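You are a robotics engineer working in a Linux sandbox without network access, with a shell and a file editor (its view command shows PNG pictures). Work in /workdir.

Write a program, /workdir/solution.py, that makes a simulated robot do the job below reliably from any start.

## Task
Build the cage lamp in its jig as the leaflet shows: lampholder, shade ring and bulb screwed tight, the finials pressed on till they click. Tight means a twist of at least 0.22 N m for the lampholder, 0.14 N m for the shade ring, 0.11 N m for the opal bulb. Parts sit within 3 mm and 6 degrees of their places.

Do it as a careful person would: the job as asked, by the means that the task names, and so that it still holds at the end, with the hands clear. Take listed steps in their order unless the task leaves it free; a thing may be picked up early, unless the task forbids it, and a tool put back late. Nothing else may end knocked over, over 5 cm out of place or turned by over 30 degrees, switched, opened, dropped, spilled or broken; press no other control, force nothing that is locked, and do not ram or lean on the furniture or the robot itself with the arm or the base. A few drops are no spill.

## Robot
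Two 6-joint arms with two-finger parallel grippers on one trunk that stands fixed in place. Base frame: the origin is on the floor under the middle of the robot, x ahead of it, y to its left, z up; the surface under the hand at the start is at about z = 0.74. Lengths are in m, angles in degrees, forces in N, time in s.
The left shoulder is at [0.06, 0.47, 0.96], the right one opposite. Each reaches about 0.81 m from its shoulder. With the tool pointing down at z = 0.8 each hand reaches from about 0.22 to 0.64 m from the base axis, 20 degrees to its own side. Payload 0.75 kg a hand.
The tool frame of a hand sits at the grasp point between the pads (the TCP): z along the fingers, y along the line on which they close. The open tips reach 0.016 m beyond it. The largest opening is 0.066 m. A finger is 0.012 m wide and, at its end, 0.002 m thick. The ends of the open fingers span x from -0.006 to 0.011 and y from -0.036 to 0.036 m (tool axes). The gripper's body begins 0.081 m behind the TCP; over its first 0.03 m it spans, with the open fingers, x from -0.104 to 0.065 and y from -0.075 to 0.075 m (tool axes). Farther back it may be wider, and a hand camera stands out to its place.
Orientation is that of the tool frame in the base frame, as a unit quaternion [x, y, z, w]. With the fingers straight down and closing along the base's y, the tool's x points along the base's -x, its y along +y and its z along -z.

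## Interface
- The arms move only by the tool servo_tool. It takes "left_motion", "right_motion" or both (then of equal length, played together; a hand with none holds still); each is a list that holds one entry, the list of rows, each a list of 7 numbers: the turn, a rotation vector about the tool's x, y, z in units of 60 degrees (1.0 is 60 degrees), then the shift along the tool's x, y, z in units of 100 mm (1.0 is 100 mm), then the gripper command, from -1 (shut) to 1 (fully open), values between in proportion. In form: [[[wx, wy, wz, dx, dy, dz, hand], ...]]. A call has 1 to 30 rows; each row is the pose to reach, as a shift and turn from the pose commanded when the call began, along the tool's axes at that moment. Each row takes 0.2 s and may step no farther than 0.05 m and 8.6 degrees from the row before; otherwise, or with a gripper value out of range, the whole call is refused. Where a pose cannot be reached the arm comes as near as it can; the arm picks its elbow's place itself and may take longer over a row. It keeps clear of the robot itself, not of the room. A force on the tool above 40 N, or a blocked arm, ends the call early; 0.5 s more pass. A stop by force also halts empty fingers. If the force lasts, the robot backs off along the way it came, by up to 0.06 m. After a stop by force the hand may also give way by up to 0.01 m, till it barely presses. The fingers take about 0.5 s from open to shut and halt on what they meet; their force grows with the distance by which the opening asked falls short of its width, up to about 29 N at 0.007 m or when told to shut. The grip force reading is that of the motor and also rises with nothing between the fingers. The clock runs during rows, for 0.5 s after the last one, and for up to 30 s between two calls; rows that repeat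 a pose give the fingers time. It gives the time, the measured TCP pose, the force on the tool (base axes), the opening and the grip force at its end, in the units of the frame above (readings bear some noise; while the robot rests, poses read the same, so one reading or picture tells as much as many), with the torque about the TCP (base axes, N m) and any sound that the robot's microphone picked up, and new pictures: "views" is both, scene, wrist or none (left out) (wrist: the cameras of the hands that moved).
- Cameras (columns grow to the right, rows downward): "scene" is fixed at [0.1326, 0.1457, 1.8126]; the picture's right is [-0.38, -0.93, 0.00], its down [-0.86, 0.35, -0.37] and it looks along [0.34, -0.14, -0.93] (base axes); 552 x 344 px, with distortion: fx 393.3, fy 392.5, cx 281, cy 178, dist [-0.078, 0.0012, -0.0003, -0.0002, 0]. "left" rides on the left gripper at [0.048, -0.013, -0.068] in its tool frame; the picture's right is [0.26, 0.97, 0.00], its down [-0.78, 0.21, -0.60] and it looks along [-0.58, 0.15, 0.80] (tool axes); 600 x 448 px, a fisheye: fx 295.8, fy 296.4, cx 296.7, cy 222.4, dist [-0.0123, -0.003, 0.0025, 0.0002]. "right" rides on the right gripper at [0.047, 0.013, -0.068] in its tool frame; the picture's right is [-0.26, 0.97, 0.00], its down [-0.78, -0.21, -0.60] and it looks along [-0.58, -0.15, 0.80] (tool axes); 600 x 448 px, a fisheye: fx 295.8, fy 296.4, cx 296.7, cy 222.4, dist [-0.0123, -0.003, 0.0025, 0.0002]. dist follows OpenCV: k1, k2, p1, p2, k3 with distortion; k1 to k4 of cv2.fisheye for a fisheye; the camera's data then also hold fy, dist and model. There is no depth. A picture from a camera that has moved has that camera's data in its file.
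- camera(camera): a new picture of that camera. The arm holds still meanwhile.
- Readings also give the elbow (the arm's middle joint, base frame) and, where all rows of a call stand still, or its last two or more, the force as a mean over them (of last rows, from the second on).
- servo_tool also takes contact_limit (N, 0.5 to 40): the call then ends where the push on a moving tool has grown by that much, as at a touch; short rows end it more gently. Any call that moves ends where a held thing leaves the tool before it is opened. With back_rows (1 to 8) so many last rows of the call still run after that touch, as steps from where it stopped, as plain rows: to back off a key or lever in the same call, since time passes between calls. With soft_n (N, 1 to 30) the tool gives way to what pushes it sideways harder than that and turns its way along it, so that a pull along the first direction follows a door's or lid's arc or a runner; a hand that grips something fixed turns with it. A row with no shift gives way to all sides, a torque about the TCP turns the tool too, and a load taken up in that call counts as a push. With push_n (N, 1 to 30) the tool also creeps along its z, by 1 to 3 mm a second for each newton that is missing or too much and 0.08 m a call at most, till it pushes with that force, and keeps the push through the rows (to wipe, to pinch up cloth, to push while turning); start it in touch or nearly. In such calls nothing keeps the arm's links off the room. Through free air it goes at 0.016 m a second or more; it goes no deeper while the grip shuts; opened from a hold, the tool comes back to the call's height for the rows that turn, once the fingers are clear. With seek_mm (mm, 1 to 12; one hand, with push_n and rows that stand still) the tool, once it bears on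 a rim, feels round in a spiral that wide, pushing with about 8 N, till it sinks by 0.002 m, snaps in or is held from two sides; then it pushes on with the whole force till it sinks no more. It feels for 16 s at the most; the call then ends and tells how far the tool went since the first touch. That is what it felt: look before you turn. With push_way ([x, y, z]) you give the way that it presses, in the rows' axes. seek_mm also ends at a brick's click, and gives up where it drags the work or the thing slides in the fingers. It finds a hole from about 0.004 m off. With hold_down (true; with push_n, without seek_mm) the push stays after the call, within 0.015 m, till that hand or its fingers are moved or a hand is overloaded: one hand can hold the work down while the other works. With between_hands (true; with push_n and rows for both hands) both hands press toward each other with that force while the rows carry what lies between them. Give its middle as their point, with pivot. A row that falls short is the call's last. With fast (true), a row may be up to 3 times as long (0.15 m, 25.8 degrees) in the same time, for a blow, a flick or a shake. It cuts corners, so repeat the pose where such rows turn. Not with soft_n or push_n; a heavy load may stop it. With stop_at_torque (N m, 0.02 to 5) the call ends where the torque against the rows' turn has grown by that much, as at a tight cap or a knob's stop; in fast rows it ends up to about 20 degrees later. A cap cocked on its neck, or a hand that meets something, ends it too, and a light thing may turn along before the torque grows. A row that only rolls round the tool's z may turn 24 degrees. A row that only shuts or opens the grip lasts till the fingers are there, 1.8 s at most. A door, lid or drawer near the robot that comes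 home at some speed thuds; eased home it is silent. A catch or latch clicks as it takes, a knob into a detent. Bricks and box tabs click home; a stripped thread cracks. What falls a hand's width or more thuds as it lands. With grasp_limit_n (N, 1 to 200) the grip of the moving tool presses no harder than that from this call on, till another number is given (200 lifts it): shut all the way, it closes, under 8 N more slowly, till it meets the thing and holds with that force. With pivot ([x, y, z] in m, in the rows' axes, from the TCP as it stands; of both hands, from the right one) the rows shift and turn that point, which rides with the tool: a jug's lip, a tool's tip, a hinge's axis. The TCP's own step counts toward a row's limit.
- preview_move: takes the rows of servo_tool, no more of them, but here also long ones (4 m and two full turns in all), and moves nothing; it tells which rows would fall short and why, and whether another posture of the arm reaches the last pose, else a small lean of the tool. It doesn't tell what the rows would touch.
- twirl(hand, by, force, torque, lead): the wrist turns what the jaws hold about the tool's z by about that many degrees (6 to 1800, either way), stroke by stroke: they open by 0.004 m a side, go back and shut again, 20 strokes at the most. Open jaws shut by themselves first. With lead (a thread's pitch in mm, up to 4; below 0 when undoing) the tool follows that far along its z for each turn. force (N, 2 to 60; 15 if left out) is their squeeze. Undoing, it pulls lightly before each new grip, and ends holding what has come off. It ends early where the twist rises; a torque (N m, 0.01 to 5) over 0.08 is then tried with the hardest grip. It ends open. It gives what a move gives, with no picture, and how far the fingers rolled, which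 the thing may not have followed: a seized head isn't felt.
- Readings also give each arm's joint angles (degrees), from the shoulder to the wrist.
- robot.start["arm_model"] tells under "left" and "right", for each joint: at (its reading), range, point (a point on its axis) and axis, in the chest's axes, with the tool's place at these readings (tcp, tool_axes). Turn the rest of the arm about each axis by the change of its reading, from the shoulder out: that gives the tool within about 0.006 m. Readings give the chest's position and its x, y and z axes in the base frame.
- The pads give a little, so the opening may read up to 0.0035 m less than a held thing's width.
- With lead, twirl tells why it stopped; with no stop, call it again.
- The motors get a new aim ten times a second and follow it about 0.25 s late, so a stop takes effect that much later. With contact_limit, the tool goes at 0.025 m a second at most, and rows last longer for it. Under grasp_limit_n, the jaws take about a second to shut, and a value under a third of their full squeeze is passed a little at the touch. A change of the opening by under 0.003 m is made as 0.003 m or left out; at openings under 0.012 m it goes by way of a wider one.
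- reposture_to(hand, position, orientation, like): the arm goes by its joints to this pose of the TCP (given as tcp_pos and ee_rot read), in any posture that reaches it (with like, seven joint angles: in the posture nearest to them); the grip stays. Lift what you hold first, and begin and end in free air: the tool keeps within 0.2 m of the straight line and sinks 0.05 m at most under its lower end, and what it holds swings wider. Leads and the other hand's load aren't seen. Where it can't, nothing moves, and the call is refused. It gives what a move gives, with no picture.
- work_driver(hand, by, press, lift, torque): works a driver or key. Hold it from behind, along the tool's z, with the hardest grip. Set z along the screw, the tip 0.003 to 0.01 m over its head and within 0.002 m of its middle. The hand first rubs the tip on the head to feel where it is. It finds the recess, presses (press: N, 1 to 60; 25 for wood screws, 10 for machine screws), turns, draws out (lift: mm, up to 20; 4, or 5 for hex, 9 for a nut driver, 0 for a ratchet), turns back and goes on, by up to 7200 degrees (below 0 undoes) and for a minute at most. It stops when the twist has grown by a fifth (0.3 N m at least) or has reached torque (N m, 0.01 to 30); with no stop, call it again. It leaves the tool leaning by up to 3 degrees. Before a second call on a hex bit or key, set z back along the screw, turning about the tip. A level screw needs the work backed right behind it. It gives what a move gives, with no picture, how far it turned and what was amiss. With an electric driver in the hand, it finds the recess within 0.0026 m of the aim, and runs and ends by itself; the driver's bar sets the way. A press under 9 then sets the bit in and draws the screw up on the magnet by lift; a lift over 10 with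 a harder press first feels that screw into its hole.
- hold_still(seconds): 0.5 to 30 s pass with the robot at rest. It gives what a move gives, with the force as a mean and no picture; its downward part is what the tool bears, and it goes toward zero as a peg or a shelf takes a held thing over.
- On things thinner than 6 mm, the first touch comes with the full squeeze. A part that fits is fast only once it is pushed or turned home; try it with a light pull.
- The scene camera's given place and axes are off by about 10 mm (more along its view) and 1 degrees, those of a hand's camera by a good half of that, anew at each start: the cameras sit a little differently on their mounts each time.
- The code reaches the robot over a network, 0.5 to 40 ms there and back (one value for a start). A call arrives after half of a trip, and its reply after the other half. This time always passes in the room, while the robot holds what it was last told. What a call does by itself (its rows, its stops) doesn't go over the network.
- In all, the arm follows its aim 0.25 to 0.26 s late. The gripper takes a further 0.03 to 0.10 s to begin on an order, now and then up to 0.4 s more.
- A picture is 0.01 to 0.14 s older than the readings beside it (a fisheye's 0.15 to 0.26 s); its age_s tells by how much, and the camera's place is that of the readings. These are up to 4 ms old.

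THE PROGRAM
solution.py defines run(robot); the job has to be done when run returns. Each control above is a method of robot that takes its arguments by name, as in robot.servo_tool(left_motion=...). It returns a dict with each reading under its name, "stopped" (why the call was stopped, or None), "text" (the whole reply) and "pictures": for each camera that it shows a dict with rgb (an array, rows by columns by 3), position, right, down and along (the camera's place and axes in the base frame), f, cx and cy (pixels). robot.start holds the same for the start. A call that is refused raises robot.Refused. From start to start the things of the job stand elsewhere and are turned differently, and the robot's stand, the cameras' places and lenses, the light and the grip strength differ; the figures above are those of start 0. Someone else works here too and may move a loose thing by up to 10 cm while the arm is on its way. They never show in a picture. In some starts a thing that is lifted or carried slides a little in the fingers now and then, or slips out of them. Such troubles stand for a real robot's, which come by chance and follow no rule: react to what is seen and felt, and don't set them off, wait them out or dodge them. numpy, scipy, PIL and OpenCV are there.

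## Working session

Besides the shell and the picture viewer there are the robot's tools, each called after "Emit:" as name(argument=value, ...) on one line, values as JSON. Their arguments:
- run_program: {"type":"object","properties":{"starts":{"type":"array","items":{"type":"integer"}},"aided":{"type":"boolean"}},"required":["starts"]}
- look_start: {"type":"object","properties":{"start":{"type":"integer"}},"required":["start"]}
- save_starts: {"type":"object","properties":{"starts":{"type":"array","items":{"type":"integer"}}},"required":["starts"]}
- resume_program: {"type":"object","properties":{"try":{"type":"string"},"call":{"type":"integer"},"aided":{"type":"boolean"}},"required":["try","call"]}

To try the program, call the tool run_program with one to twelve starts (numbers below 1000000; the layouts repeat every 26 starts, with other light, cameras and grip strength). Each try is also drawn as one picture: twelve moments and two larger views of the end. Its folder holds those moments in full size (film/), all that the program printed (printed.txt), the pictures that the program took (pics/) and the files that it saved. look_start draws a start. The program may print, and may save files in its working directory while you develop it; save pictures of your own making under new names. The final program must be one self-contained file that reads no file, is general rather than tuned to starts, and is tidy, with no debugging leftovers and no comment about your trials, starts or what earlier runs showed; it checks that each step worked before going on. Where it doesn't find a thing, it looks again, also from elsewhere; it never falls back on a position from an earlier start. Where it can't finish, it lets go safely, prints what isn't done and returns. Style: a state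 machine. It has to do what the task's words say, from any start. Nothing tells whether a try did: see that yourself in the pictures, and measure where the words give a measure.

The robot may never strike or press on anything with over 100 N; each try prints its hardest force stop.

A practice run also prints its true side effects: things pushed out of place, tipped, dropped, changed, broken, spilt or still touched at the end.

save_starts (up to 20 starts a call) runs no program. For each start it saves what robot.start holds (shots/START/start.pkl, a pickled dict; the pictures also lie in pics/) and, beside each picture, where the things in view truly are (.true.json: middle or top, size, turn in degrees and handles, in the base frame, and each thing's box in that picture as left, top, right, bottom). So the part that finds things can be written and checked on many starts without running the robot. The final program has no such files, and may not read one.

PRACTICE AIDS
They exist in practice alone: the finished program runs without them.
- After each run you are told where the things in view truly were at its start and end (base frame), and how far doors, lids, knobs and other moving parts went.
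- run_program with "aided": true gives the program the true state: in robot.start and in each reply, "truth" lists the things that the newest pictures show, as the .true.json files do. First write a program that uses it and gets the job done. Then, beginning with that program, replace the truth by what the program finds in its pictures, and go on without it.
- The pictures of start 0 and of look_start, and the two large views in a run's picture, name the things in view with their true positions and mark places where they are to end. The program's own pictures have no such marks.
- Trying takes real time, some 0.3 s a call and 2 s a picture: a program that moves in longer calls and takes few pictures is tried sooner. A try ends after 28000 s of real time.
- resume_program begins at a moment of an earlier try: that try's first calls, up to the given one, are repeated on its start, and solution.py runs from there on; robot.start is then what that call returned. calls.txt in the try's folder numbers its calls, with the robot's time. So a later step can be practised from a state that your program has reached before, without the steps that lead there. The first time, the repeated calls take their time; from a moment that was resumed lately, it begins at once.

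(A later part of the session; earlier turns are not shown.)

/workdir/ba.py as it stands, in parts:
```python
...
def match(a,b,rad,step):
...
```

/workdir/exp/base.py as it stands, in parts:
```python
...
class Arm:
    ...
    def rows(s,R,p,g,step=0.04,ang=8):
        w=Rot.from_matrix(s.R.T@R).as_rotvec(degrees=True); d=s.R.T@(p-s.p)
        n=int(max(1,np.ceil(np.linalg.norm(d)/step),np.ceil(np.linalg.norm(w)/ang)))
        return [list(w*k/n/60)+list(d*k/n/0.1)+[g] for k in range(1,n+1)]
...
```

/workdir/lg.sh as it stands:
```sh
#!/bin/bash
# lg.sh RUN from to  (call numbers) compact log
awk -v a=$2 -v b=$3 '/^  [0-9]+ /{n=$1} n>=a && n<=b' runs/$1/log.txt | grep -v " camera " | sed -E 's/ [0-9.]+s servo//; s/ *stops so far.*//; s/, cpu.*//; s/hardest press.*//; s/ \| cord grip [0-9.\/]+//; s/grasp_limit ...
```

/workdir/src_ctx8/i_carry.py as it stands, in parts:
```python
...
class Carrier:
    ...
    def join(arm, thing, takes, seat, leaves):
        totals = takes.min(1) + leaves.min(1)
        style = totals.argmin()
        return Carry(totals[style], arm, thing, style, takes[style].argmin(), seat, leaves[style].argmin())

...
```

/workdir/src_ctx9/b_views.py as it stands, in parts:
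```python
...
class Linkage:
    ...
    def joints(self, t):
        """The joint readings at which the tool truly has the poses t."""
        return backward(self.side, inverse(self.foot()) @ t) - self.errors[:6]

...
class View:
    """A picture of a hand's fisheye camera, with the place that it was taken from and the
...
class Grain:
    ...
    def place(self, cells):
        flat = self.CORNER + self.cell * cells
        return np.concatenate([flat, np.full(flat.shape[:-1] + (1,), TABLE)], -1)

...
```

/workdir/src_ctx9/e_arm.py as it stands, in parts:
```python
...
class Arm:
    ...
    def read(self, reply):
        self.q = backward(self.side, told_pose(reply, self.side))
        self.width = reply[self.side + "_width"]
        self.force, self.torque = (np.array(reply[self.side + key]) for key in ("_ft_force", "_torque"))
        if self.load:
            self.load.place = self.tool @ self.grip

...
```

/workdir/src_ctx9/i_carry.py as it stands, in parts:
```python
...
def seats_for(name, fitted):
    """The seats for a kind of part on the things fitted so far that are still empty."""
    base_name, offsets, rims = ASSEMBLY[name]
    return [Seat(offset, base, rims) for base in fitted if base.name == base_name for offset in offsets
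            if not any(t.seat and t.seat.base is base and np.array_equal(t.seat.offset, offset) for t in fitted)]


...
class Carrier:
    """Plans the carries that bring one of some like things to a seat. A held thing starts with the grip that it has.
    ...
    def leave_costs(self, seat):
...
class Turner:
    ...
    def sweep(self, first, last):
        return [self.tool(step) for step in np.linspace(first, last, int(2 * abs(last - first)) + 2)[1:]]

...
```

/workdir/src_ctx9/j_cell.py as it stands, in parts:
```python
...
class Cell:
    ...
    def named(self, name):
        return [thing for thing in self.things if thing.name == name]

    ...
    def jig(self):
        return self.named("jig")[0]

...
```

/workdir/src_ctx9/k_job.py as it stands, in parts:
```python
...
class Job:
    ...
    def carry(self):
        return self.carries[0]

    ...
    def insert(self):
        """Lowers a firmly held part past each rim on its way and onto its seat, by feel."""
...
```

```bash
cd /workdir; ./lg.sh 018_start47 150 262 150
```

```text
  150 r1   hold[1.2 -0.5 0.9][26.8 -0.2 36.7] w55.8 F[-3 -5 -1] T[0.13 -0.02 0.05]
  151 r13  hold[1.9 -2.5 1.2][-26.4 -0.3 -36.5] w55.8 F[-14 -10 -0] T[0.03 -0.25 -0.12]
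TIGHTEN lampholder (call 151, 354s
  152 r1   hold[1.9 -2.2 1.0][-26.7 -0.1 -36.7] w36.9 F[-13 -9 0] T[-0.14 -0.21 -0.09]
  153 r13 stop_at_torque=0.08  hold[1.5 -0.3 1.4][26.9 0.1 36.2] w36.9 F[-9 -12 4] T[0.21 -0.16 0.12]
  154 r1   hold[1.5 -0.1 1.4][27.0 0.1 36.3] w55.8 F[-2 -4 -0] T[0.13 -0.12 0.11]
  155 r13  hold[1.7 -1.4 1.7][-26.5 -0.1 -36.4] w55.8 F[-14 -10 1] T[0.02 -0.20 -0.06]
TIGHTEN lampholder (call 155, 365s
  156 r1   hold[1.5 -0.9 1.7][-26.4 -0.2 -36.4] w36.9 F[4 3 3] T[-0.28 0.12 0.12]
  157 r13 stop_at_torque=0.08  hold[2.2 0.1 1.5][26.6 -0.2 36.1] w36.9 F[-10 -13 4] T[0.26 -0.11 0.17]
  158 r1   hold[2.2 0.1 1.5][26.6 -0.2 36.2] w55.8 F[-2 -2 0] T[0.14 -0.01 0.05]
  159 r13  hold[1.8 -1.8 1.9][-26.4 -0.2 -36.4] w55.8 F[-13 -10 1] T[-0.04 -0.17 -0.09]
TIGHTEN lampholder (call 159, 374s
  160 r1   hold[1.8 -1.7 1.6][-26.6 -0.2 -36.6] w36.9 F[-8 -6 0] T[-0.06 -0.19 -0.13]
  161 r13 stop_at_torque=0.08  hold[2.5 0.2 1.4][26.9 -0.1 35.9] w36.9 F[-7 -10 5] T[0.00 -0.04 0.07]
  162 r1   hold[2.4 0.3 1.4][26.8 -0.1 35.8] w55.8 F[-1 -3 -0] T[0.09 -0.03 0.04]
  163 r13  hold[2.1 -1.4 2.1][-26.5 0.0 -36.4] w55.8 F[-14 -10 0] T[0.00 -0.17 -0.09]
TIGHTEN lampholder (call 163, 385s
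  164 r1   hold[2.1 -0.9 2.0][-26.5 -0.2 -36.6] w36.9 F[5 3 4] T[-0.30 0.19 0.15]
  165 r13 stop_at_torque=0.08  hold[1.7 -0.7 2.8][26.7 0.1 36.0] w36.9 F[-10 -13 5] T[0.14 -0.11 0.14]
  166 r1   hold[1.7 -0.5 2.8][26.7 0.1 36.0] w55.8 F[-2 -3 -0] T[0.12 0.02 0.09]
  167 r13  hold[2.3 -0.5 3.4][-26.5 -0.2 -36.5] w55.8 F[-15 -11 0] T[-0.01 -0.24 -0.14]
TIGHTEN lampholder (call 167, 395s
  168 r1   hold[1.4 -0.6 2.9][-26.8 -0.2 -36.6] w36.7 F[-6 -4 2] T[-0.18 -0.09 -0.06]
  169 r13 stop_at_torque=0.08  hold[2.4 -1.0 2.7][26.7 -0.1 36.4] w36.7 F[-9 -13 3] T[0.36 -0.13 0.16]
  170 r1   hold[2.4 -0.9 2.7][26.8 -0.1 36.5] w55.7 F[-2 -3 -1] T[0.12 -0.03 0.08]
  171 r13  hold[2.9 -1.2 3.3][-26.3 -0.1 -36.3] w55.7 F[-14 -10 1] T[0.02 -0.21 -0.10]
TIGHTEN lampholder (call 171, 406s
  172 r1   hold[2.9 -0.8 3.1][-26.5 -0.1 -36.8] w36.9 F[-14 -9 1] T[0.32 -0.21 -0.13]
  173 r13 stop_at_torque=0.08  hold[2.9 -0.4 3.7][26.6 0.0 36.1] w36.9 F[-9 -13 3] T[0.25 -0.16 0.21]
  174 r1   hold[3.0 -0.4 3.6][26.6 0.0 36.2] w55.8 F[-1 -2 -0] T[0.10 0.01 0.04]
  175 r13  hold[3.1 -0.6 3.6][-26.4 -0.0 -36.3] w55.8 F[-14 -10 0] T[0.01 -0.17 -0.08]
TIGHTEN lampholder (call 175, 417s
  176 r1   hold[3.0 -0.1 3.6][-26.5 -0.1 -36.4] w36.7 F[-12 -10 -0] T[0.27 -0.14 -0.15]
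  177 r13 stop_at_torque=0.08  hold[3.8 -0.2 3.4][26.5 -0.2 36.4] w36.7 F[-9 -14 2] T[0.39 -0.02 0.13]
  178 r1   hold[3.8 -0.0 3.4][26.7 -0.3 36.5] w55.7 F[-1 -2 0] T[0.14 0.02 0.06]
  179 r13  hold[2.3 -0.1 4.7][-26.4 0.1 -36.5] w55.7 F[-13 -10 -0] T[-0.04 -0.19 -0.06]
TIGHTEN lampholder (call 179, 428s
  180 r1   hold[1.5 0.2 4.7][-26.6 -0.3 -36.6] w36.9 F[1 0 3] T[0.11 0.04 0.04]
  181 r13 stop_at_torque=0.08  hold[3.7 -1.5 3.6][26.6 -0.5 36.2] w36.7 F[-8 -12 4] T[0.21 0.07 0.13]
  182 r1   hold[3.7 -1.4 3.6][26.7 -0.5 36.3] w55.7 F[-0 -0 1] T[0.09 0.01 0.07]
  183 r13  hold[3.7 -0.8 3.2][-26.3 -0.2 -36.5] w55.7 F[-14 -11 1] T[0.02 -0.22 -0.12]
TIGHTEN lampholder (call 183, 439s
  184 r1   hold[3.4 -0.8 3.3][-26.6 -0.1 -36.7] w36.9 F[-13 -10 0] T[0.17 -0.31 -0.14]
  185 r13 stop_at_torque=0.08  hold[3.4 0.1 3.6][26.8 -0.1 36.3] w36.9 F[-6 -9 4] T[0.24 0.00 0.18]
  186 r1   hold[3.4 0.1 3.6][26.8 -0.1 36.2] w55.8 F[-1 -1 -1] T[0.11 0.04 0.02]
  187 r13  hold[3.8 -0.8 4.7][-26.4 -0.0 -36.3] w55.8 F[-14 -10 0] T[-0.03 -0.19 -0.06]
TIGHTEN lampholder (call 187, 451s
  188 r1   hold[3.9 -0.5 4.6][-26.5 -0.1 -36.4] w36.9 F[-4 -5 2] T[-0.18 0.12 0.06]
  189 r13 stop_at_torque=0.08  hold[5.1 0.0 3.7][-10.6 0.3 -15.4] w36.9 F[-11 -9 0] T[0.17 -0.33 -0.08] stopped in row 5 (right hand): the torque grew
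  190 454.7s repos r  hold[5.1 -0.1 3.7][-10.6 0.3 -15.4] w36.7 F[-1 -1 -0] T[0.12 -0.21 -0.06]
  SETBACK the right arm stopped in row 5 (right hand): the torque grew by the amount asked; 
  191 r1  hold[4.5 -0.0 4.2][-7.6 0.1 -10.9] w36.7 F[14 12 0] T[0.00 0.43 0.40]
  192 r1  hold[4.5 0.2 4.2][-4.9 0.4 -8.1] w36.9 F[8 6 -0] T[0.05 0.43 0.43]
  193 r1  hold[4.8 0.3 4.3][-3.0 -0.1 -5.3] w36.9 F[14 11 -0] T[-0.01 0.35 0.53]
  194 r1  hold[4.9 0.5 4.0][-1.0 0.1 -3.2] w36.7 F[-2 -4 4] T[0.41 0.01 0.50]
  195 r1  hold[5.0 0.3 3.7][0.4 -0.0 -1.5] w36.9 F[-2 -5 4] T[0.39 0.13 0.61]
  196 r1  hold[4.9 0.3 3.9][1.4 -0.2 -0.5] w36.9 F[-6 -10 5] T[0.36 0.07 0.65]
  197 r1  hold[4.7 0.4 4.0][2.3 0.2 0.6] w36.9 F[-6 -9 2] T[0.32 -0.07 0.69]
  198 r1  hold[4.5 0.6 4.4][3.4 0.3 1.6] w36.9 F[1 -1 6] T[-0.06 0.29 0.59]
  199 r1  hold[4.4 0.3 4.5][4.4 0.1 3.1] w36.9 F[-6 -9 4] T[0.26 -0.08 0.69]
  200 r1  hold[4.1 0.1 4.7][5.1 0.1 4.2] w36.9 F[-5 -8 3] T[0.23 -0.07 0.69]
  201 r1  hold[3.9 -0.1 5.0][6.2 0.1 5.6] w37.1 F[-5 -8 4] T[0.29 -0.08 0.70]
  202 r1  hold[3.6 -0.2 5.2][7.1 0.0 6.8] w37.1 F[-5 -10 4] T[0.14 -0.18 0.59]
  203 r1  hold[3.1 -0.3 5.3][8.4 -0.2 8.6] w37.1 F[-4 -7 4] T[0.32 -0.06 0.65]
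  204 r1  hold[3.0 -0.6 5.3][9.1 -0.0 9.5] w37.1 F[-3 -6 2] T[0.24 -0.15 0.69]
  205 r1  hold[2.9 -0.9 5.2][9.8 -0.2 11.0] w37.1 F[-3 -6 2] T[0.31 -0.16 0.62]
  206 r1  hold[2.6 -1.0 5.4][11.2 -0.2 13.1] w36.9 F[-2 -7 2] T[0.34 -0.08 0.60]
  207 r1  hold[2.5 -1.1 5.5][12.1 0.0 14.2] w36.9 F[-2 -8 2] T[0.36 -0.10 0.67]
  208 r1  hold[2.5 -1.1 5.5][13.0 -0.2 15.1] w36.7 F[-2 -6 2] T[0.30 -0.11 0.75]
  209 r1  hold[2.3 -1.5 5.7][13.6 0.0 16.2] w36.7 F[-3 -7 3] T[0.32 -0.05 0.76]
  210 r1  hold[1.8 -2.4 5.9][14.8 -0.1 18.7] w36.1 F[-2 -7 2] T[0.26 -0.20 0.54]
  211 r1  hold[1.9 -2.7 5.8][16.4 -0.3 20.7] w35.7 F[-2 -6 1] T[0.42 -0.07 0.65]
  212 r1  hold[2.0 -2.6 5.8][17.1 0.1 21.5] w35.9 F[-1 -6 1] T[0.41 -0.07 0.70]
  213 r1  hold[1.9 -3.3 5.5][17.9 -0.0 22.8] w35.9 F[-2 -7 1] T[0.27 -0.09 0.56]
  214 r1  hold[1.7 -4.0 5.8][19.0 -0.1 24.8] w35.7 F[-2 -7 1] T[0.29 -0.14 0.60]
  215 r1  hold[1.4 -5.2 5.7][20.5 -0.6 27.6] w34.8 F[5 2 3] T[0.05 -0.03 0.16]
  216 r1  hold[1.3 -7.5 5.8][23.9 -0.8 32.8] w33.5 F[-0 -6 1] T[0.25 -0.19 0.32]
  217 r1  hold[1.9 -7.9 5.7][26.9 -0.5 36.5] w33.8 F[-1 -9 1] T[0.21 -0.08 0.32]
  218 r1   hold[11.8 3.3 9.7][27.4 0.9 36.9] w55.7 F[3 5 2] T[-0.21 0.03 -0.08]
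  219 r13  hold[3.4 -0.9 5.5][-26.4 -0.1 -36.2] w55.7 F[-13 -10 -1] T[-0.01 -0.21 -0.09]
TIGHTEN lampholder (call 219, 479s
  220 r1   hold[3.0 -0.2 5.5][-26.5 -0.2 -36.7] w37.3 F[2 1 4] T[-0.32 0.14 0.10]
  221 r1  hold[4.3 0.6 4.7][-23.8 -0.4 -34.6] w37.4 F[18 13 -1] T[0.02 0.42 0.56]
  222 r1  hold[4.5 0.4 4.5][-22.3 -0.2 -32.6] w37.4 F[18 13 -0] T[0.04 0.38 0.54]
  223 r1  hold[4.3 0.6 4.8][-20.8 0.0 -31.0] w37.4 F[16 12 -1] T[-0.07 0.27 0.54]
  224 r1  hold[3.8 0.6 5.1][-19.6 -0.1 -28.7] w37.2 F[14 12 -0] T[-0.07 0.23 0.44]
  225 r1  hold[3.6 1.1 5.1][-17.4 -0.3 -25.9] w36.9 F[18 14 -2] T[-0.02 0.19 0.44]
  226 r1  hold[3.5 1.4 5.2][-15.6 -0.6 -23.5] w36.5 F[19 15 -2] T[-0.02 0.23 0.53]
  227 r1  hold[3.2 2.0 5.4][-13.6 -0.3 -21.7] w36.5 F[18 16 -2] T[0.01 0.21 0.63]
  228 r1  hold[3.0 2.1 5.4][-12.9 -0.4 -20.9] w36.5 F[18 15 -2] T[0.00 0.23 0.65]
  229 r1  hold[3.2 2.4 5.2][-11.9 -0.7 -19.8] w36.5 F[18 15 -2] T[0.01 0.19 0.69]
  230 r1  hold[3.0 2.3 5.2][-11.3 -0.7 -18.7] w36.4 F[18 16 -2] T[0.04 0.12 0.68]
  231 r1  hold[3.4 1.8 5.1][-10.2 -0.1 -16.9] w36.5 F[16 14 -2] T[-0.10 0.08 0.51]
  232 r1  hold[3.1 1.5 4.9][-8.6 -0.5 -13.0] w35.7 F[18 17 -4] T[-0.03 0.12 0.27]
  233 r1  hold[2.4 1.4 5.4][-5.4 -0.3 -9.6] w35.3 F[17 16 -3] T[0.06 0.26 0.48]
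  234 r1  hold[2.0 1.2 5.4][-3.6 -0.5 -7.2] w35.0 F[20 19 -4] T[0.03 0.18 0.43]
  235 r1  hold[2.3 0.3 5.3][-1.5 -0.3 -4.4] w35.5 F[16 14 -5] T[0.36 -0.05 0.50]
  236 r1  hold[2.2 0.2 5.0][0.0 -0.3 -2.6] w35.7 F[18 16 -4] T[0.32 0.02 0.66]
  237 r1  hold[1.4 0.4 5.3][1.3 -0.3 -0.8] w35.7 F[4 1 1] T[0.14 -0.04 0.47]
  238 r1  hold[1.2 -0.6 5.0][2.9 -0.7 2.6] w35.1 F[16 14 -7] T[0.36 -0.21 0.37]
  239 r1  hold[0.3 -1.5 5.3][5.4 -0.6 6.6] w34.3 F[3 -0 -1] T[0.32 -0.17 0.30]
  240 r1  hold[-0.2 -3.0 5.9][8.3 -0.9 10.9] w33.8 F[4 2 -0] T[0.16 -0.16 0.19]
  241 r1  hold[0.9 -3.2 5.2][11.7 -0.3 15.4] w34.4 F[0 -3 1] T[0.32 -0.02 0.37]
  242 r1  hold[1.2 -3.2 5.2][14.3 -0.3 18.4] w34.8 F[-2 -6 1] T[0.37 -0.09 0.43]
  243 r1  hold[1.1 -3.4 5.0][16.4 -0.4 21.0] w35.1 F[-1 -6 2] T[0.27 -0.07 0.48]
  244 r1  hold[1.1 -3.8 5.1][18.0 -0.2 23.3] w35.3 F[-2 -8 1] T[0.30 -0.11 0.51]
  245 r1  hold[0.7 -5.2 5.5][20.1 -0.6 26.7] w34.7 F[-2 -6 2] T[0.31 -0.12 0.37]
  246 r1  hold[0.4 -6.9 5.5][22.1 -0.6 30.4] w33.8 F[-2 -7 2] T[0.19 -0.10 0.25]
  247 r1  hold[0.9 -8.2 5.5][25.5 -0.6 34.2] w33.7 F[-0 -7 1] T[0.16 -0.08 0.36]
  248 r1  hold[1.1 -9.2 5.7][28.0 -0.3 38.7] w33.5 F[-2 -8 2] T[0.15 -0.01 0.23]
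  249 r1   hold[13.6 4.8 12.4][28.1 1.4 38.7] w56.5 F[4 7 1] T[-0.26 0.13 -0.12]
  250 r13  hold[4.5 -0.8 5.1][-26.4 -0.0 -36.5] w56.5 F[-14 -11 0] T[0.01 -0.24 -0.09]
TIGHTEN lampholder (call 250, 506s
  251 r1   hold[4.4 -0.3 4.8][-26.5 0.0 -36.8] w37.3 F[-14 -10 1] T[0.24 -0.19 -0.11]
  252 r13 stop_at_torque=0.08  hold[4.5 0.1 4.8][-24.2 0.0 -34.0] w37.3 F[-13 -7 -2] T[-0.04 -0.39 -0.41] stopped in row 3 (right hand): the torque gr
  253 509.4s repos r  hold[4.4 0.0 4.9][-24.3 0.0 -33.8] w37.2 F[-6 -3 -1] T[0.07 0.12 -0.04]
  SETBACK the right arm stopped in row 3 (right hand): the torque grew by the amount asked; 
  254 r1  hold[4.4 1.2 5.2][-21.3 0.1 -31.0] w37.3 F[17 13 1] T[-0.05 0.42 0.53]
  255 r1  hold[4.6 0.8 5.1][-19.7 0.1 -29.0] w37.2 F[17 14 -0] T[-0.02 0.35 0.54]
  256 r1  hold[3.9 0.9 5.1][-18.0 0.0 -26.8] w37.0 F[17 15 -1] T[-0.01 0.21 0.44]
  257 r1  hold[3.6 1.5 5.6][-16.0 -0.5 -24.1] w36.7 F[16 14 -1] T[-0.01 0.24 0.49]
  258 r1  hold[3.6 1.7 5.6][-14.5 -0.5 -22.3] w36.5 F[18 15 -2] T[-0.02 0.25 0.58]
  259 r1  hold[3.5 2.1 5.5][-13.2 -0.2 -20.9] w36.5 F[19 16 -2] T[-0.04 0.22 0.62]
  260 r1  hold[3.1 2.0 5.6][-12.2 -0.2 -19.7] w36.5 F[17 15 -0] T[0.00 0.18 0.66]
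  261 r1  hold[2.8 2.2 5.7][-11.2 -0.3 -18.5] w36.5 F[18 16 -1] T[-0.03 0.23 0.66]
  262 r1  hold[2.9 2.3 5.7][-10.2 -0.4 -17.4] w36.3 F[20 15 -3] T[-0.01 0.14 0.64]
```

```bash
cd /workdir; cat > exp/tw.py <<'E'
import re,sys
for run in sys.argv[1:]:
    part=None; rows=[]
    print('==',run)
    L=open(f'runs/{run}/log.txt').read().splitlines()
    for l in L:
        m=re.match(r'([A-Z_]+) ([a-z ]*) \(call (\d+)',l)
        if m:
            st,p=m.group(1),m.group(2)
            if st=='TIGHTEN': rows.append([p,m.group(3),[]])
            cur=st; continue
        m=re.match(r'  (\d+) [\d.]+s (\w+) ([lr])(\d*) (.*?)hold\[(.*?)\]\[(.*?)\] w([\d.]+) F\[(.*?)\] T\[(.*?)\](.*)',l)
        if m and cur=='TIGHTEN' and m.group(2)=='servo':
            tz=float(m.group(10).split()[2]); 
            if 'stop_at' in m.group(5): rows[-1][2].append(('S' if 'stopped' in m.group(11) else 'f')+'%.2f'%tz)
            elif m.group(4)=='1' and 'grasp_limit' not in m.group(5): rows[-1][2].append('%.2f'%tz)
    last=None; out=''
    for p,n,r in rows:
        if p!=last: out+='\n'+p+': '; last=p
        out+= (r[0][1:]+' ') if len(r)==1 and r[0][0]=='f' else '\n   @%s [%s] '%(n,' '.join(r)[:150])
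    print(out[:2500])
E
python exp/tw.py 018_start35 018_start46 018_start40; python exp/tw.py 018_start47 | tail -22; grep -h PLAN runs/018_start{35,46,40,47}/log.txt | grep -E "lampholder|shade|bulb"
```

```text
== 018_start35

lampholder: 0.11 0.14 0.12 0.07 0.11 0.11 0.12 0.10 0.08 
   @157 [S-0.12 0.28 0.34 0.44 0.57 0.63 0.67 0.63 0.64 0.56 0.52 0.58 0.65 0.66 0.75 0.81] 
shade ring: 0.09 0.06 0.09 0.10 0.09 0.09 0.07 
   @254 [S-0.19 0.17 0.62] 
bulb: 0.13 0.17 0.08 0.08 0.11 0.13 0.11 
   @308 [S-0.09 0.08 0.27 0.26 0.27 0.29 0.27 0.31 0.58] 
== 018_start46

lampholder: 0.05 0.15 0.10 0.11 0.08 0.09 0.10 0.08 
   @167 [S-0.03 0.29 0.43 0.56 0.54 0.60 0.61 0.70 0.71 0.81] 
shade ring: 0.07 0.09 0.05 0.09 0.08 0.08 0.11 
   @263 [S-0.12 0.30 0.35 0.39 0.48] 
bulb: 0.08 0.04 0.03 0.02 0.05 0.04 0.04 
   @322 [S-0.06 0.25 0.24 0.24 0.28 0.29 0.28 0.29 0.24 0.26 0.28 0.54] 
== 018_start40

lampholder: 0.12 0.13 0.10 0.05 0.14 0.12 0.11 0.11 0.10 0.07 0.06 0.11 
   @181 [S-0.07 0.36 0.40 0.51 0.53 0.58 0.57 0.58 0.63 0.62 0.70 0.70 0.70 0.42 0.55 0.49 0.54 0.29 0.40 0.33 0.52 0.40 0.57 0.61 0.63 0.74 0.79] 
shade ring: 0.09 0.10 0.06 0.07 0.14 0.09 0.08 0.03 0.14 
   @289 [S-0.28 0.09 0.72] 
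bulb: 
   @315 [f0.05 0.02 0.01] 
   @328 [] 
   @332 [] 
   @336 [] 
   @340 [] 
   @344 [] 
   @348 [] 
   @352 [] 
   @356 [] 
   @360 [] 
== 018_start47

lampholder: 0.12 0.14 0.10 0.17 0.12 0.10 0.17 0.12 0.17 0.07 0.14 0.16 0.21 0.13 0.13 0.18 
   @187 [S-0.08 0.40 0.43 0.53 0.50 0.61 0.65 0.69 0.59 0.69 0.69 0.70 0.59 0.65 0.69 0.62 0.60 0.67 0.75 0.76 0.54 0.65 0.70 0.56 0.60 0.16 0.32 0.32] 
   @219 [0.56 0.54 0.54 0.44 0.44 0.53 0.63 0.65 0.69 0.68 0.51 0.27 0.48 0.43 0.50 0.66 0.47 0.37 0.30 0.19 0.37 0.43 0.48 0.51 0.37 0.25 0.36 0.23] 
   @250 [S-0.41 0.53 0.54 0.44 0.49 0.58 0.62 0.66 0.66 0.64 0.44 0.35 0.45 0.38 0.49 0.67 0.51 0.37 0.31 0.14 0.38 0.48 0.58 0.54 0.50 0.26 0.40 0.42] 
   @282 [0.43 0.19 0.38 0.43 0.49 0.57 0.63 0.69 0.63 0.52 0.55 0.35 0.39 0.48 0.52 0.48 0.23 0.34 0.13 0.37 0.51 0.56 0.47 0.18 0.38 0.46] 
   @311 [0.43 0.33 0.49 0.51 0.48 0.44 0.43 0.51 0.71 0.56 0.71 0.71 0.67 0.63 0.64 0.46 0.52 0.41 0.47 0.24 0.25 0.22 0.39 0.45 0.50 0.26 0.22 0.40] 
   @342 [0.51 0.59 0.42 0.53 0.54 0.42 0.38 0.42 0.49 0.70 0.74 0.74 0.73 0.61 0.61 0.64 0.48 0.58 0.41 0.54 0.53 0.41 0.24 0.23 0.39 0.48 0.53 0.50 0.19 0.33] 
   @375 [0.52 0.64 0.65 0.68 0.43 0.54 0.50 0.44 0.44 0.44 0.52 0.74 0.62 0.66 0.70 0.69 0.57 0.44 0.49 0.44 0.49 0.54 0.29 0.37 0.39 0.48 0.35 0.30 0.26 0.30] 
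   @408 [0.51 0.62 0.67 0.44 0.48 0.51 0.44 0.36 0.37 0.56 0.66 0.78 0.65 0.65 0.70 0.63 0.59 0.41 0.53 0.54 0.53 0.47 0.16 0.14 0.43 0.46 0.55 0.52 0.27 0.17] 
   @441 [S-0.28 0.51 0.68 0.73 0.45 0.47 0.47 0.51 0.52 0.25 0.29 0.34 0.31 0.45 0.55 0.45 0.29 0.36 0.20 0.31 0.49 0.51 0.37 0.24] 
   @473 [] 
shade ring: 0.14 0.15 0.16 0.14 0.14 0.14 0.13 0.15 0.17 0.19 0.10 0.11 
   @602 [S-0.11 0.47 0.51] 
bulb: 0.17 0.19 0.22 0.17 0.17 0.16 0.14 0.19 0.15 0.14 0.14 
   @672 [S-0.21 0.29 0.32 0.57] 
  PLAN lampholder right cost 1.3 lean 36>56
  PLAN shade ring right cost 0.5 lean 12>11
  PLAN bulb right cost 4.4 lean 24>95
  PLAN lampholder right cost 0.0 lean 12>11
  PLAN shade ring right cost 0.2 lean 12>11
  PLAN bulb right cost 0.5 lean 39>39
  PLAN lampholder right cost 0.6 lean 30>30
  PLAN shade ring right cost 1.2 lean 30>30
  PLAN bulb right cost 1.1 lean 14>71
  PLAN lampholder right cost 1.3 lean 36>36
  PLAN shade ring right cost 2.2 lean 40>39
  PLAN bulb right cost 4.7 lean 16>84
```

```bash
cd /workdir; ls runs/018_start47 | head -20; cat runs/018_start47/printed.txt | head -40; ls runs | tail -8; ls runs/018* -d; cat runs/018_start35/printed.txt
```

```text
calls.txt
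ck
film
film.png
fit
learn.pkl
log.txt
pics
printed.txt
solution.py
survey36.pkl
bring: the right arm stopped in row 6 (right hand): the force on the tool passed its limit at 40 N (the readings are from after the stop); the commanded pose is now the measured one
tighten: the right arm cannot reach a pose
back_off: the rib did not go in
back_off: the rib did not go in
back_off: the rib did not go in
back_off: the rib did not go in
back_off: the rib did not go in
back_off: the rib did not go in
back_off: the hoop did not go in
choose: no way was found to carry the finial
choose: no way was found to carry the finial
choose: no way was found to carry the finial
choose: no way was found to carry the finial
choose: no way was found to carry the finial
choose: no way was found to carry the finial
choose: no way was found to carry the finial
choose: no way was found to carry the finial
Not fitted: 3 x finial
ended at call 1160 time 2118 fitted 17
017_start0
017_start14
017_start15
017_start17
018_start35
018_start40
018_start46
018_start47
runs/018_start35
runs/018_start40
runs/018_start46
runs/018_start47
fetch: the collar is not where it was
back_off: the rib did not go in
back_off: the rib did not go in
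press: the finial did not click
press: the finial did not click
The lamp is built.
ended at call 821 time 1833 fitted 20
```

```bash
cd /workdir; cat dev.py | head -30; cat exp/t_dbg.py; ./lg.sh 018_start40 294 385 140 | grep -v "r1  *w\|l1   w" | head -90
```

```text
import glob,pickle,time,sys,os
for f in sorted(glob.glob('/workdir/src/[a-y]_*.py')): exec(compile(open(f).read(),f,'exec'))
np.set_printoptions(linewidth=220,suppress=True,precision=2)
def old_views(run,links,tags=None):
    L=[o for o in pickle.load(open(run+'/log.pkl','rb')) if o['pictures'] and 'time_s' in o and (tags is None or o['tag'] in tags)]
    for s,l in links.items():
        if l.mount is None:
            m=[inverse(told_pose(o,s))@told_camera(o['pictures'][s]) for o in L if o['side']==s]
            l.mount=pose(np.mean([a[:3,3] for a in m],0),Rotation.from_matrix([a[:3,:3] for a in m]).mean().as_matrix())
    V=[]
    for o in L:
        v=View(links[o['side']],o['pictures'][o['side']],o[o['side']+'_width']); v.o=o; V.append(v)
    return V
def show_err(l):
    e=l.errors; print(l.side,'off',np.degrees(e[:6]),'tilt',np.degrees(e[6:8]),'shift',e[8:11]*1e3,'cam',np.degrees(e[11:14]),e[14:]*1e3)
def plane(v,o,u,w,half,size=500,gamma=0.7,tick=0.01,hw=None):
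    """picture of plane through o; u right, w up"""
    hw=hw or half; n=int(size*hw/half)
    a=(np.arange(n)+0.5)/n*2*hw-hw; b=(np.arange(size)+0.5)/size*2*half-half
    P=np.array(o)+a[None,:,None]*np.array(u)-b[:,None,None]*np.array(w)
    px=v.project(P).astype(np.float32); im=cv2.remap(v.rgb,px,None,cv2.INTER_CUBIC)
    im=np.ascontiguousarray((255*(np.clip(im,0,255)/255)**gamma).astype(np.uint8)[...,::-1]); ov=im.copy()
    for k in range(-int(max(half,hw)/tick),int(max(half,hw)/tick)+1):
        x=int((k*tick+hw)/(2*hw)*n); y=int((half-k*tick)/(2*half)*size); c=(0,0,255) if k==0 else (255,100,0)
        cv2.line(ov,(x,0),(x,size),c); cv2.line(ov,(0,y),(n,y),c)
        if k%(1 if half/tick<7 else 2)==0:
            cv2.putText(im,'%g'%round(k*tick*1e3),(x+2,12),0,0.4,(0,120,0)); cv2.putText(im,'%g'%round(k*tick*1e3),(2,y-2),0,0.4,(0,120,0))
    return cv2.addWeighted(im,0.7,ov,0.3,0)
def grid(ims,cols,out='/workdir/v/a.png'):
    h=max(i.shape[0] for i in ims); w=max(i.shape[1] for i in ims)
import sys; sys.path.insert(0,'/workdir')
from mock import *
def cellof(n,upto=7,ribs=0):
    r=Robot(); job=Job(r); r.job=job; c=job.cell
    c.things=[Thing(a,b) for a,b in pickle.load(open('/workdir/shots/%d/found.pkl'%n,'rb'))]; c.floor=TABLE
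    for a,e in zip(c.arms,pickle.load(open('/workdir/shots/%d/errors.pkl'%n,'rb'))): a.linkage.errors=e
    for name in list(ASSEMBLY)[:upto]+['rib']*ribs:
        t=[t for t in c.named(name) if not t.seat][0]; s=seats_for(name,c.fitted)[0]; t.seat=s; t.place=s.place
    return c
def say(p): return '+'.join('%s%.1f(%d>%d)'%(k.arm.side[0],k.cost,np.degrees(np.arccos(-.99999*(k.thing.place@k.hold)[2,2])),np.degrees(np.arccos(-.99999*(k.goal@k.hold)[2,2]))) for k in p)
if __name__=='__main__':
    for n in (14,17):
      for k in range(6):
        c=cellof(n,7,k); C=Carrier(c,[t for t in c.named('rib') if not t.seat]); seat=seats_for('rib',c.fitted)[0]; L=C.leave_costs(seat); t0=time.time()
        print(n,k,'leave',{a.side:(round(v.min(),1),int((v<3).sum())) for a,v in L.items()},'take',[round(v.min(),1) for v in C.takes.values() if np.isfinite(v.min())],say(C.direct(C.takes,seat,L)),'|',say(C.by_hand(C.takes,seat,L)),'%.1fs'%(time.time()-t0))
    for n,name,upto in ((6,'hub',2),(21,'bulb',6)):
        c=cellof(n,upto); C=Carrier(c,c.named(name)); seat=seats_for(name,c.fitted)[0]; L=C.leave_costs(seat)
        print(n,name,c.named(name)[0].place,'leave',{a.side:round(v.min(),1) for a,v in L.items()},'take',[round(v.min(),1) for v in C.takes.values()],[np.degrees(a.linkage.errors[:6]) for a in c.arms])
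  294 r1  hold[1.1 4.9 8.4][40.2 0.8 68.4] w51.1 F[-6 -12 3] T[0.55 0.06 0.72]  
  295 r1   hold[1.0 5.0 8.5][40.2 0.8 68.4] w65.9 F[2 3 0] T[-0.06 -0.03 0.00]  
LEAVE shade ring (call 295, 713s
  297 r8   w65.9 F[-1 -0 -2] T[0.10 -0.05 0.04]  
CHOOSE  (call 297, 716s
  PLAN bulb right cost 1.1 lean 14>71
FETCH bulb (call 297, 716s
  298 r27  hold[-1.6 -0.0 -50.6][-0.0 -0.3 0.2] w65.9 F[1 -0 -3] T[-0.04 -0.17 -0.09]  
  FIT 0299_25_bulb 1 bulb 0.79/193 d[0.8 0.6 0.1][0.1 -0.1 0.6] drift [0.1 0.0 0.1]
GRASP bulb (call 298, 723s
  300 r10  hold[-1.9 1.9 -0.7][-0.4 -0.3 0.0] w65.9 F[4 0 -3] T[0.04 -0.10 -0.05]  
  301 r4  hold[-1.2 0.4 -0.6][0.0 -0.1 -0.2] w65.9 F[-3 -0 -1] T[-0.01 -0.22 -0.06]  
  302 r1   hold[-2.5 0.3 -0.4][0.1 -0.5 -0.1] w51.5 F[5 -0 0] T[0.09 0.18 -0.01]  
  303 r7  seat[146.5 -489.9 -80.5][-53.2 -59.5 33.6] w51.5 F[1 -0 -0] T[-0.06 0.08 0.04]  
BRING bulb (call 303, 730s
  304 r28  seat[-0.8 -0.2 34.7][-0.3 -0.0 -0.0] w51.5 F[1 2 -2] T[0.05 -0.04 -0.18]  
ALIGN bulb (call 304, 737s
  306 l29   w65.9 F[0 -1 -1] T[-0.15 -0.05 -0.13]  
  FIT 0307_26_bulb 2 bulb 0.48/290 d[2.9 -2.4 -1.8][-2.1 -0.8 -0.0] | jig 0.78/149 shade ring 0.83/180 lampholder 0.62/104 hub 0.89/307 d[-0
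INSERT bulb (call 306, 744s
  308 r6  seat[0.8 -0.1 33.3][-0.2 -0.5 -0.2] w51.5 F[2 3 -1] T[-0.15 -0.12 -0.12]  
  309 r7  seat[1.9 -0.6 18.1][-0.2 -0.3 -0.2] w51.5 F[9 5 -1] T[0.01 0.08 0.16]  
  310 r5  seat[2.0 0.7 12.3][0.5 -0.3 -0.3] w51.5 F[7 4 1] T[0.11 0.08 0.07]  
SCREW bulb (call 310, 749s
  311 r1   hold[-2.9 -2.7 -0.7][0.2 1.3 0.1] w65.9 F[4 2 1] T[0.12 0.05 0.11]  
  312 r8  hold[-6.1 -2.2 -52.0][0.1 1.1 0.0] w65.9 F[5 2 -2] T[0.11 0.13 0.15]  
  313 l29   w65.9 F[0 -0 -0] T[0.06 -0.09 0.00]  
  314 r12  hold[45.2 -19.9 23.4][-127.5 -9.8 80.3] w65.9 F[-2 -1 -2] T[0.14 -0.11 -0.09]  
  315 r8  hold[1.8 -1.8 5.3][-127.6 -9.9 80.1] w65.9 F[2 3 -1] T[0.06 0.01 -0.02]  
TIGHTEN bulb (call 315, 764s
  316 r1   hold[1.9 -1.6 5.2][-127.6 -9.9 80.1] w50.0 F[3 1 -0] T[0.10 0.05 -0.04]  
  317 r17 stop_at_torque=0.08  hold[2.2 1.5 6.7][134.1 -7.2 -83.9] w50.0 F[7 7 1] T[0.04 -0.06 0.05]  right hand out of reach, approached as
  318 769.9s repos r  hold[1.2 6.7 4.5][135.9 -3.5 -85.7] w50.0 F[2 4 -1] T[0.48 0.19 -0.06]  
  SETBACK the right arm fell short of a pose
  319 r1  hold[2.0 0.5 8.2][133.9 -7.5 -84.9] w50.0 F[-3 -4 4] T[-0.23 0.07 0.02]  
  320 r1  hold[2.1 -0.1 8.2][133.8 -7.8 -84.7] w50.0 F[-2 -2 2] T[-0.01 -0.37 0.01]  right hand out of reach, approached as far as the arm c
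  321 772.3s repos r  hold[1.6 5.2 5.7][135.5 -4.4 -86.3] w50.0 F[-1 1 0] T[0.38 0.18 -0.07]  
  SETBACK the right arm fell short of a pose
RECOVER bulb (call 321, 772s
  322 r1   hold[2.2 1.0 7.3][136.3 -1.3 -87.4] w65.9 F[2 4 0] T[-0.06 0.03 0.02]  
  323 r9  hold[46.0 13.1 27.1][136.4 -1.3 -87.6] w65.9 F[3 3 0] T[-0.11 0.16 -0.03]  
SCREW bulb (call 323, 776s
  324 r16  hold[188.3 -11.7 266.5][-74.4 -64.9 92.6] w65.9 F[8 4 1] T[0.18 -0.09 -0.02]  
  325 r15  hold[257.1 70.1 405.9][-35.2 -65.8 46.5] w65.9 F[-3 -1 -3] T[0.08 -0.17 0.01]  
  326 l18   w65.9 F[-7 9 -4] T[-0.04 0.12 0.00]  
  327 l18   w65.9 F[7 -13 1] T[0.16 -0.01 0.05]  
  328 l9   w65.9 F[6 -11 -2] T[0.11 -0.07 0.07]  
TIGHTEN bulb (call 328, 794s
  329 l1    w47.2 F[10 -15 0] T[0.06 -0.10 -0.02]  
  330 l17 stop_at_torque=0.08   w47.2 F[-13 10 0] T[-0.18 -0.66 0.19]  
  331 l1    w65.9 F[-11 9 -3] T[-0.03 -0.19 0.06]  
  332 l17   w65.9 F[-10 15 -2] T[-0.14 0.07 -0.04]  
TIGHTEN bulb (call 332, 807s
  333 l1    w49.7 F[4 -8 6] T[0.31 0.19 0.09]  
  334 l17 stop_at_torque=0.08   w49.7 F[-11 8 0] T[-0.10 -0.49 0.13]  
  335 l1    w65.5 F[-16 12 -4] T[-0.05 -0.17 0.10]  
  336 l17   w65.5 F[-9 14 -2] T[-0.12 0.08 -0.08]  
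TIGHTEN bulb (call 336, 817s
  337 l1    w49.3 F[2 -5 3] T[0.21 0.24 0.11]  
  338 l17 stop_at_torque=0.08   w49.3 F[-11 8 0] T[-0.15 -0.49 0.11]  
  339 l1    w65.9 F[1 -1 3] T[0.07 -0.06 -0.06]  
  340 l17   w65.9 F[-10 16 -4] T[-0.17 0.00 -0.12]  
TIGHTEN bulb (call 340, 828s
  341 l1    w49.3 F[-11 15 0] T[-0.13 -0.18 -0.09]  
  342 l17 stop_at_torque=0.08   w49.0 F[-12 9 0] T[-0.08 -0.51 0.13]  
  343 l1    w65.9 F[2 -0 3] T[0.03 -0.03 0.00]  
  344 l17   w65.9 F[-9 16 -2] T[-0.17 0.06 -0.07]  
TIGHTEN bulb (call 344, 840s
  345 l1    w49.0 F[7 -12 8] T[0.25 0.20 0.06]  
  346 l17 stop_at_torque=0.08   w49.0 F[-11 7 1] T[-0.17 -0.55 0.14]  
  347 l1    w65.9 F[0 -1 4] T[-0.03 -0.17 0.08]  
  348 l17   w65.9 F[-1 2 2] T[0.07 0.12 0.09]  
TIGHTEN bulb (call 348, 850s
  349 l1    w48.6 F[5 -7 5] T[0.20 0.08 0.03]  
  350 l17 stop_at_torque=0.08   w48.6 F[-12 8 0] T[-0.06 -0.49 0.10]  
  351 l1    w65.9 F[-14 11 -2] T[-0.09 -0.17 0.13]  
  352 l17   w65.9 F[-10 16 -2] T[-0.19 0.04 -0.05]  
TIGHTEN bulb (call 352, 862s
  353 l1    w48.6 F[-0 0 2] T[-0.02 0.03 0.03]  
  354 l17 stop_at_torque=0.08   w48.6 F[-12 9 1] T[-0.06 -0.51 0.12]  
  355 l1    w65.9 F[-0 -0 3] T[-0.07 -0.17 0.08]  
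  356 l17   w65.9 F[-9 16 -3] T[-0.14 0.08 -0.07]  
TIGHTEN bulb (call 356, 876s
  357 l1    w48.6 F[7 -13 6] T[0.25 0.27 0.13]  
  358 l17 stop_at_torque=0.08   w48.6 F[-12 8 1] T[-0.06 -0.48 0.13]  
  359 l1    w65.9 F[-15 11 -2] T[-0.08 -0.19 0.11]  
  360 l17   w65.9 F[-9 16 -2] T[-0.17 -0.01 -0.09]  
TIGHTEN bulb (call 360, 886s
  361 l1    w48.6 F[6 -10 6] T[0.28 0.19 0.13]  
  362 l17 stop_at_torque=0.08   w48.6 F[6 -7 2] T[0.09 0.40 -0.06] stopped in row 11 (left hand): the torque grew by the amount asked; 
```

```bash
cd /workdir; grep -E "^  (317|320) " runs/018_start40/log.txt | cut -c1-600; head -5 runs/018_start40/calls.txt; sed -n 315,322p runs/018_start40/calls.txt | cut -c1-300; cat > exp/ld.py <<'E'
import sys; sys.path.insert(0,'/workdir')
from dev import *
import pickle as _pk
class _U(_pk.Unpickler):
    def persistent_load(s,p): return globals()[p[1]] if p[0]=='c' else None
def _vset(s,d): s.__dict__.update(d); s.rgb=np.asarray(s.picture['rgb'],np.float32)
View.__setstate__=_vset
def ck(pat):
    f=sorted(glob.glob('/workdir/runs/'+pat))[-1]
    return _U(open(f,'rb')).load()
E
export OMP_NUM_THREADS=1; python - <<'E'
exec(open('/workdir/exp/ld.py').read())
job,st=ck('018_start40/ck/0321*')
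t=job.turner; a=t.arm
print(st,np.degrees(a.q),t.steps,np.degrees(a.joints(t.sweep(0,t.steps)))[[0,4,8,12,-1]])
for s in (35,46,40,47):
    for f in sorted(glob.glob('/workdir/runs/018_start%d/ck/*leave*'%s)):
        job,st=ck(f[14:])
        if job.turner: print(s,job.carry.thing.name,'%.2f'%job.turner.turns,job.turner.steps,job.turner.arm.side,np.degrees(np.arccos(-job.turner.hold[2,2])).round(),np.round(job.turner.twist,2))
E
```

```text
  317 769.1s servo r17 stop_at_torque=0.08  hold[2.2 1.5 6.7][134.1 -7.2 -83.9] w50.0 F[7 7 1] T[0.04 -0.06 0.05]  right hand out of reach, approached as far as the arm can: row 8 (row 8: joint 6 at its end (1 is at the shoulder); short by 0.002 m and 3.0 degrees) 
  320 771.5s servo r1  hold[2.1 -0.1 8.2][133.8 -7.8 -84.7] w50.0 F[-2 -2 2] T[-0.01 -0.37 0.01]  right hand out of reach, approached as far as the arm can: row 1 (row 1: joint 6 at its end (1 is at the shoulder); short by 0.014 m and 3.0 degrees) 
1 0.8 s reposture_to
2 1.5 s reposture_to
3 5.2 s servo_tool
4 5.3 s camera
5 8.8 s servo_tool
315 764.3 s servo_tool
316 765.8 s servo_tool
317 769.1 s servo_tool
318 769.9 s reposture_to
319 770.8 s servo_tool
320 771.5 s servo_tool
321 772.3 s reposture_to
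322 773.2 s servo_tool
recover [ 49.15  28.57  80.47   3.24  26.06 170.37] 8 [[  38.2    40.01   60.42   42.04   58.71  104.98]
 [  44.12   30.26   77.55   29.08   32.67  135.57]
 [  52.3    29.01   79.66  -18.81   27.69 -156.47]
 [  59.18   36.18   67.19  -41.51   50.12 -115.  ]
 [  62.4    54.88   32.49  -43.75   82.96 -101.36]]
35 lampholder 4.16 10 right 12.0 0.7
35 shade ring 3.31 10 right 12.0 0.52
35 bulb 3.01 10 right 24.0 0.46
46 lampholder 4.13 12 right 0.0 0.71
46 shade ring 3.30 10 right 12.0 0.38
46 bulb 3.01 10 right 12.0 0.44
40 lampholder 4.24 8 right 30.0 0.68
40 shade ring 3.27 8 right 30.0 0.62
40 bulb 2.86 8 left 36.0 0.69
47 lampholder 6.26 6 left 36.0 0.66
47 shade ring 3.24 6 right 36.0 0.37
47 bulb 3.00 6 right 44.0 0.4
```

```bash
cd /workdir; export OMP_NUM_THREADS=1; python - <<'E'
exec(open('/workdir/exp/ld.py').read())
job,st=ck('018_start47/ck/1158*choose*')
c=job.cell
print(c.jig.place[:3,3])
for t in c.named('finial')+c.named('rib'): print(t.name,(t.middle*1000).round(),bool(t.seat))
loose=[t for t in c.named('finial') if not t.seat]
C=Carrier(c,loose)
print({(a.side,i):round(v.min(),1) for i,((a,t),v) in enumerate(C.takes.items())})
for seat in seats_for('finial',c.fitted):
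    L=C.leave_costs(seat); print(seat.place[:3,3],{a.side:round(v.min(),1) for a,v in L.items()})
print([len(a.troubles) for a in c.arms])
E
grep PLAN runs/018_start47/log.txt | tail -14
```

```text
[0.53 0.   0.74]
finial [ 454.  -34. 1007.] True
finial [444. 319. 748.] False
finial [457. 359. 748.] False
finial [ 458.   46. 1006.] True
finial [465. 124. 748.] False
finial [ 519.  -76. 1007.] True
rib [466.  40. 904.] True
rib [519. -67. 906.] True
rib [462. -29. 905.] True
rib [585. -38. 899.] True
rib [528.  72. 904.] True
rib [588.  33. 905.] True
{('left', 0): np.float64(0.2), ('right', 1): np.float64(inf), ('left', 2): np.float64(0.2), ('right', 3): np.float64(inf), ('left', 4): np.float64(0.6), ('right', 5): np.float64(inf)}
[ 0.59 -0.04  0.99] {'left': np.float64(inf), 'right': np.float64(inf)}
[0.53 0.08 1.  ] {'left': np.float64(0.2), 'right': np.float64(3.5)}
[0.59 0.04 1.  ] {'left': np.float64(1.2), 'right': np.float64(inf)}
[4, 1]
  PLAN rib left cost 2.7 lean 49>50
  PLAN rib left cost 3.3 lean 37>50 + rib right cost 0.0 lean 55>55
  PLAN rib left cost 2.3 lean 58>58
REPLAN rib (call 835, 1486s, cpu 84) wall 06:00:59
REPLAN rib (call 861, 1527s, cpu 86) wall 06:02:23
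REPLAN rib (call 888, 1568s, cpu 89) wall 06:03:42
REPLAN rib (call 913, 1608s, cpu 92) wall 06:05:09
  PLAN rib left cost 2.9 lean 41>24 + rib right cost 0.0 lean 32>29
  PLAN rib left cost 2.9 lean 53>55 + rib right cost 0.0 lean 42>41
  PLAN rib left cost 2.8 lean 41>49 + rib right cost 0.0 lean 38>36
  PLAN hoop right cost 1.8 lean 35>35
  PLAN finial left cost 1.0 lean 24>25
  PLAN finial right cost 1.1 lean 30>30
  PLAN finial right cost 1.2 lean 40>41
```

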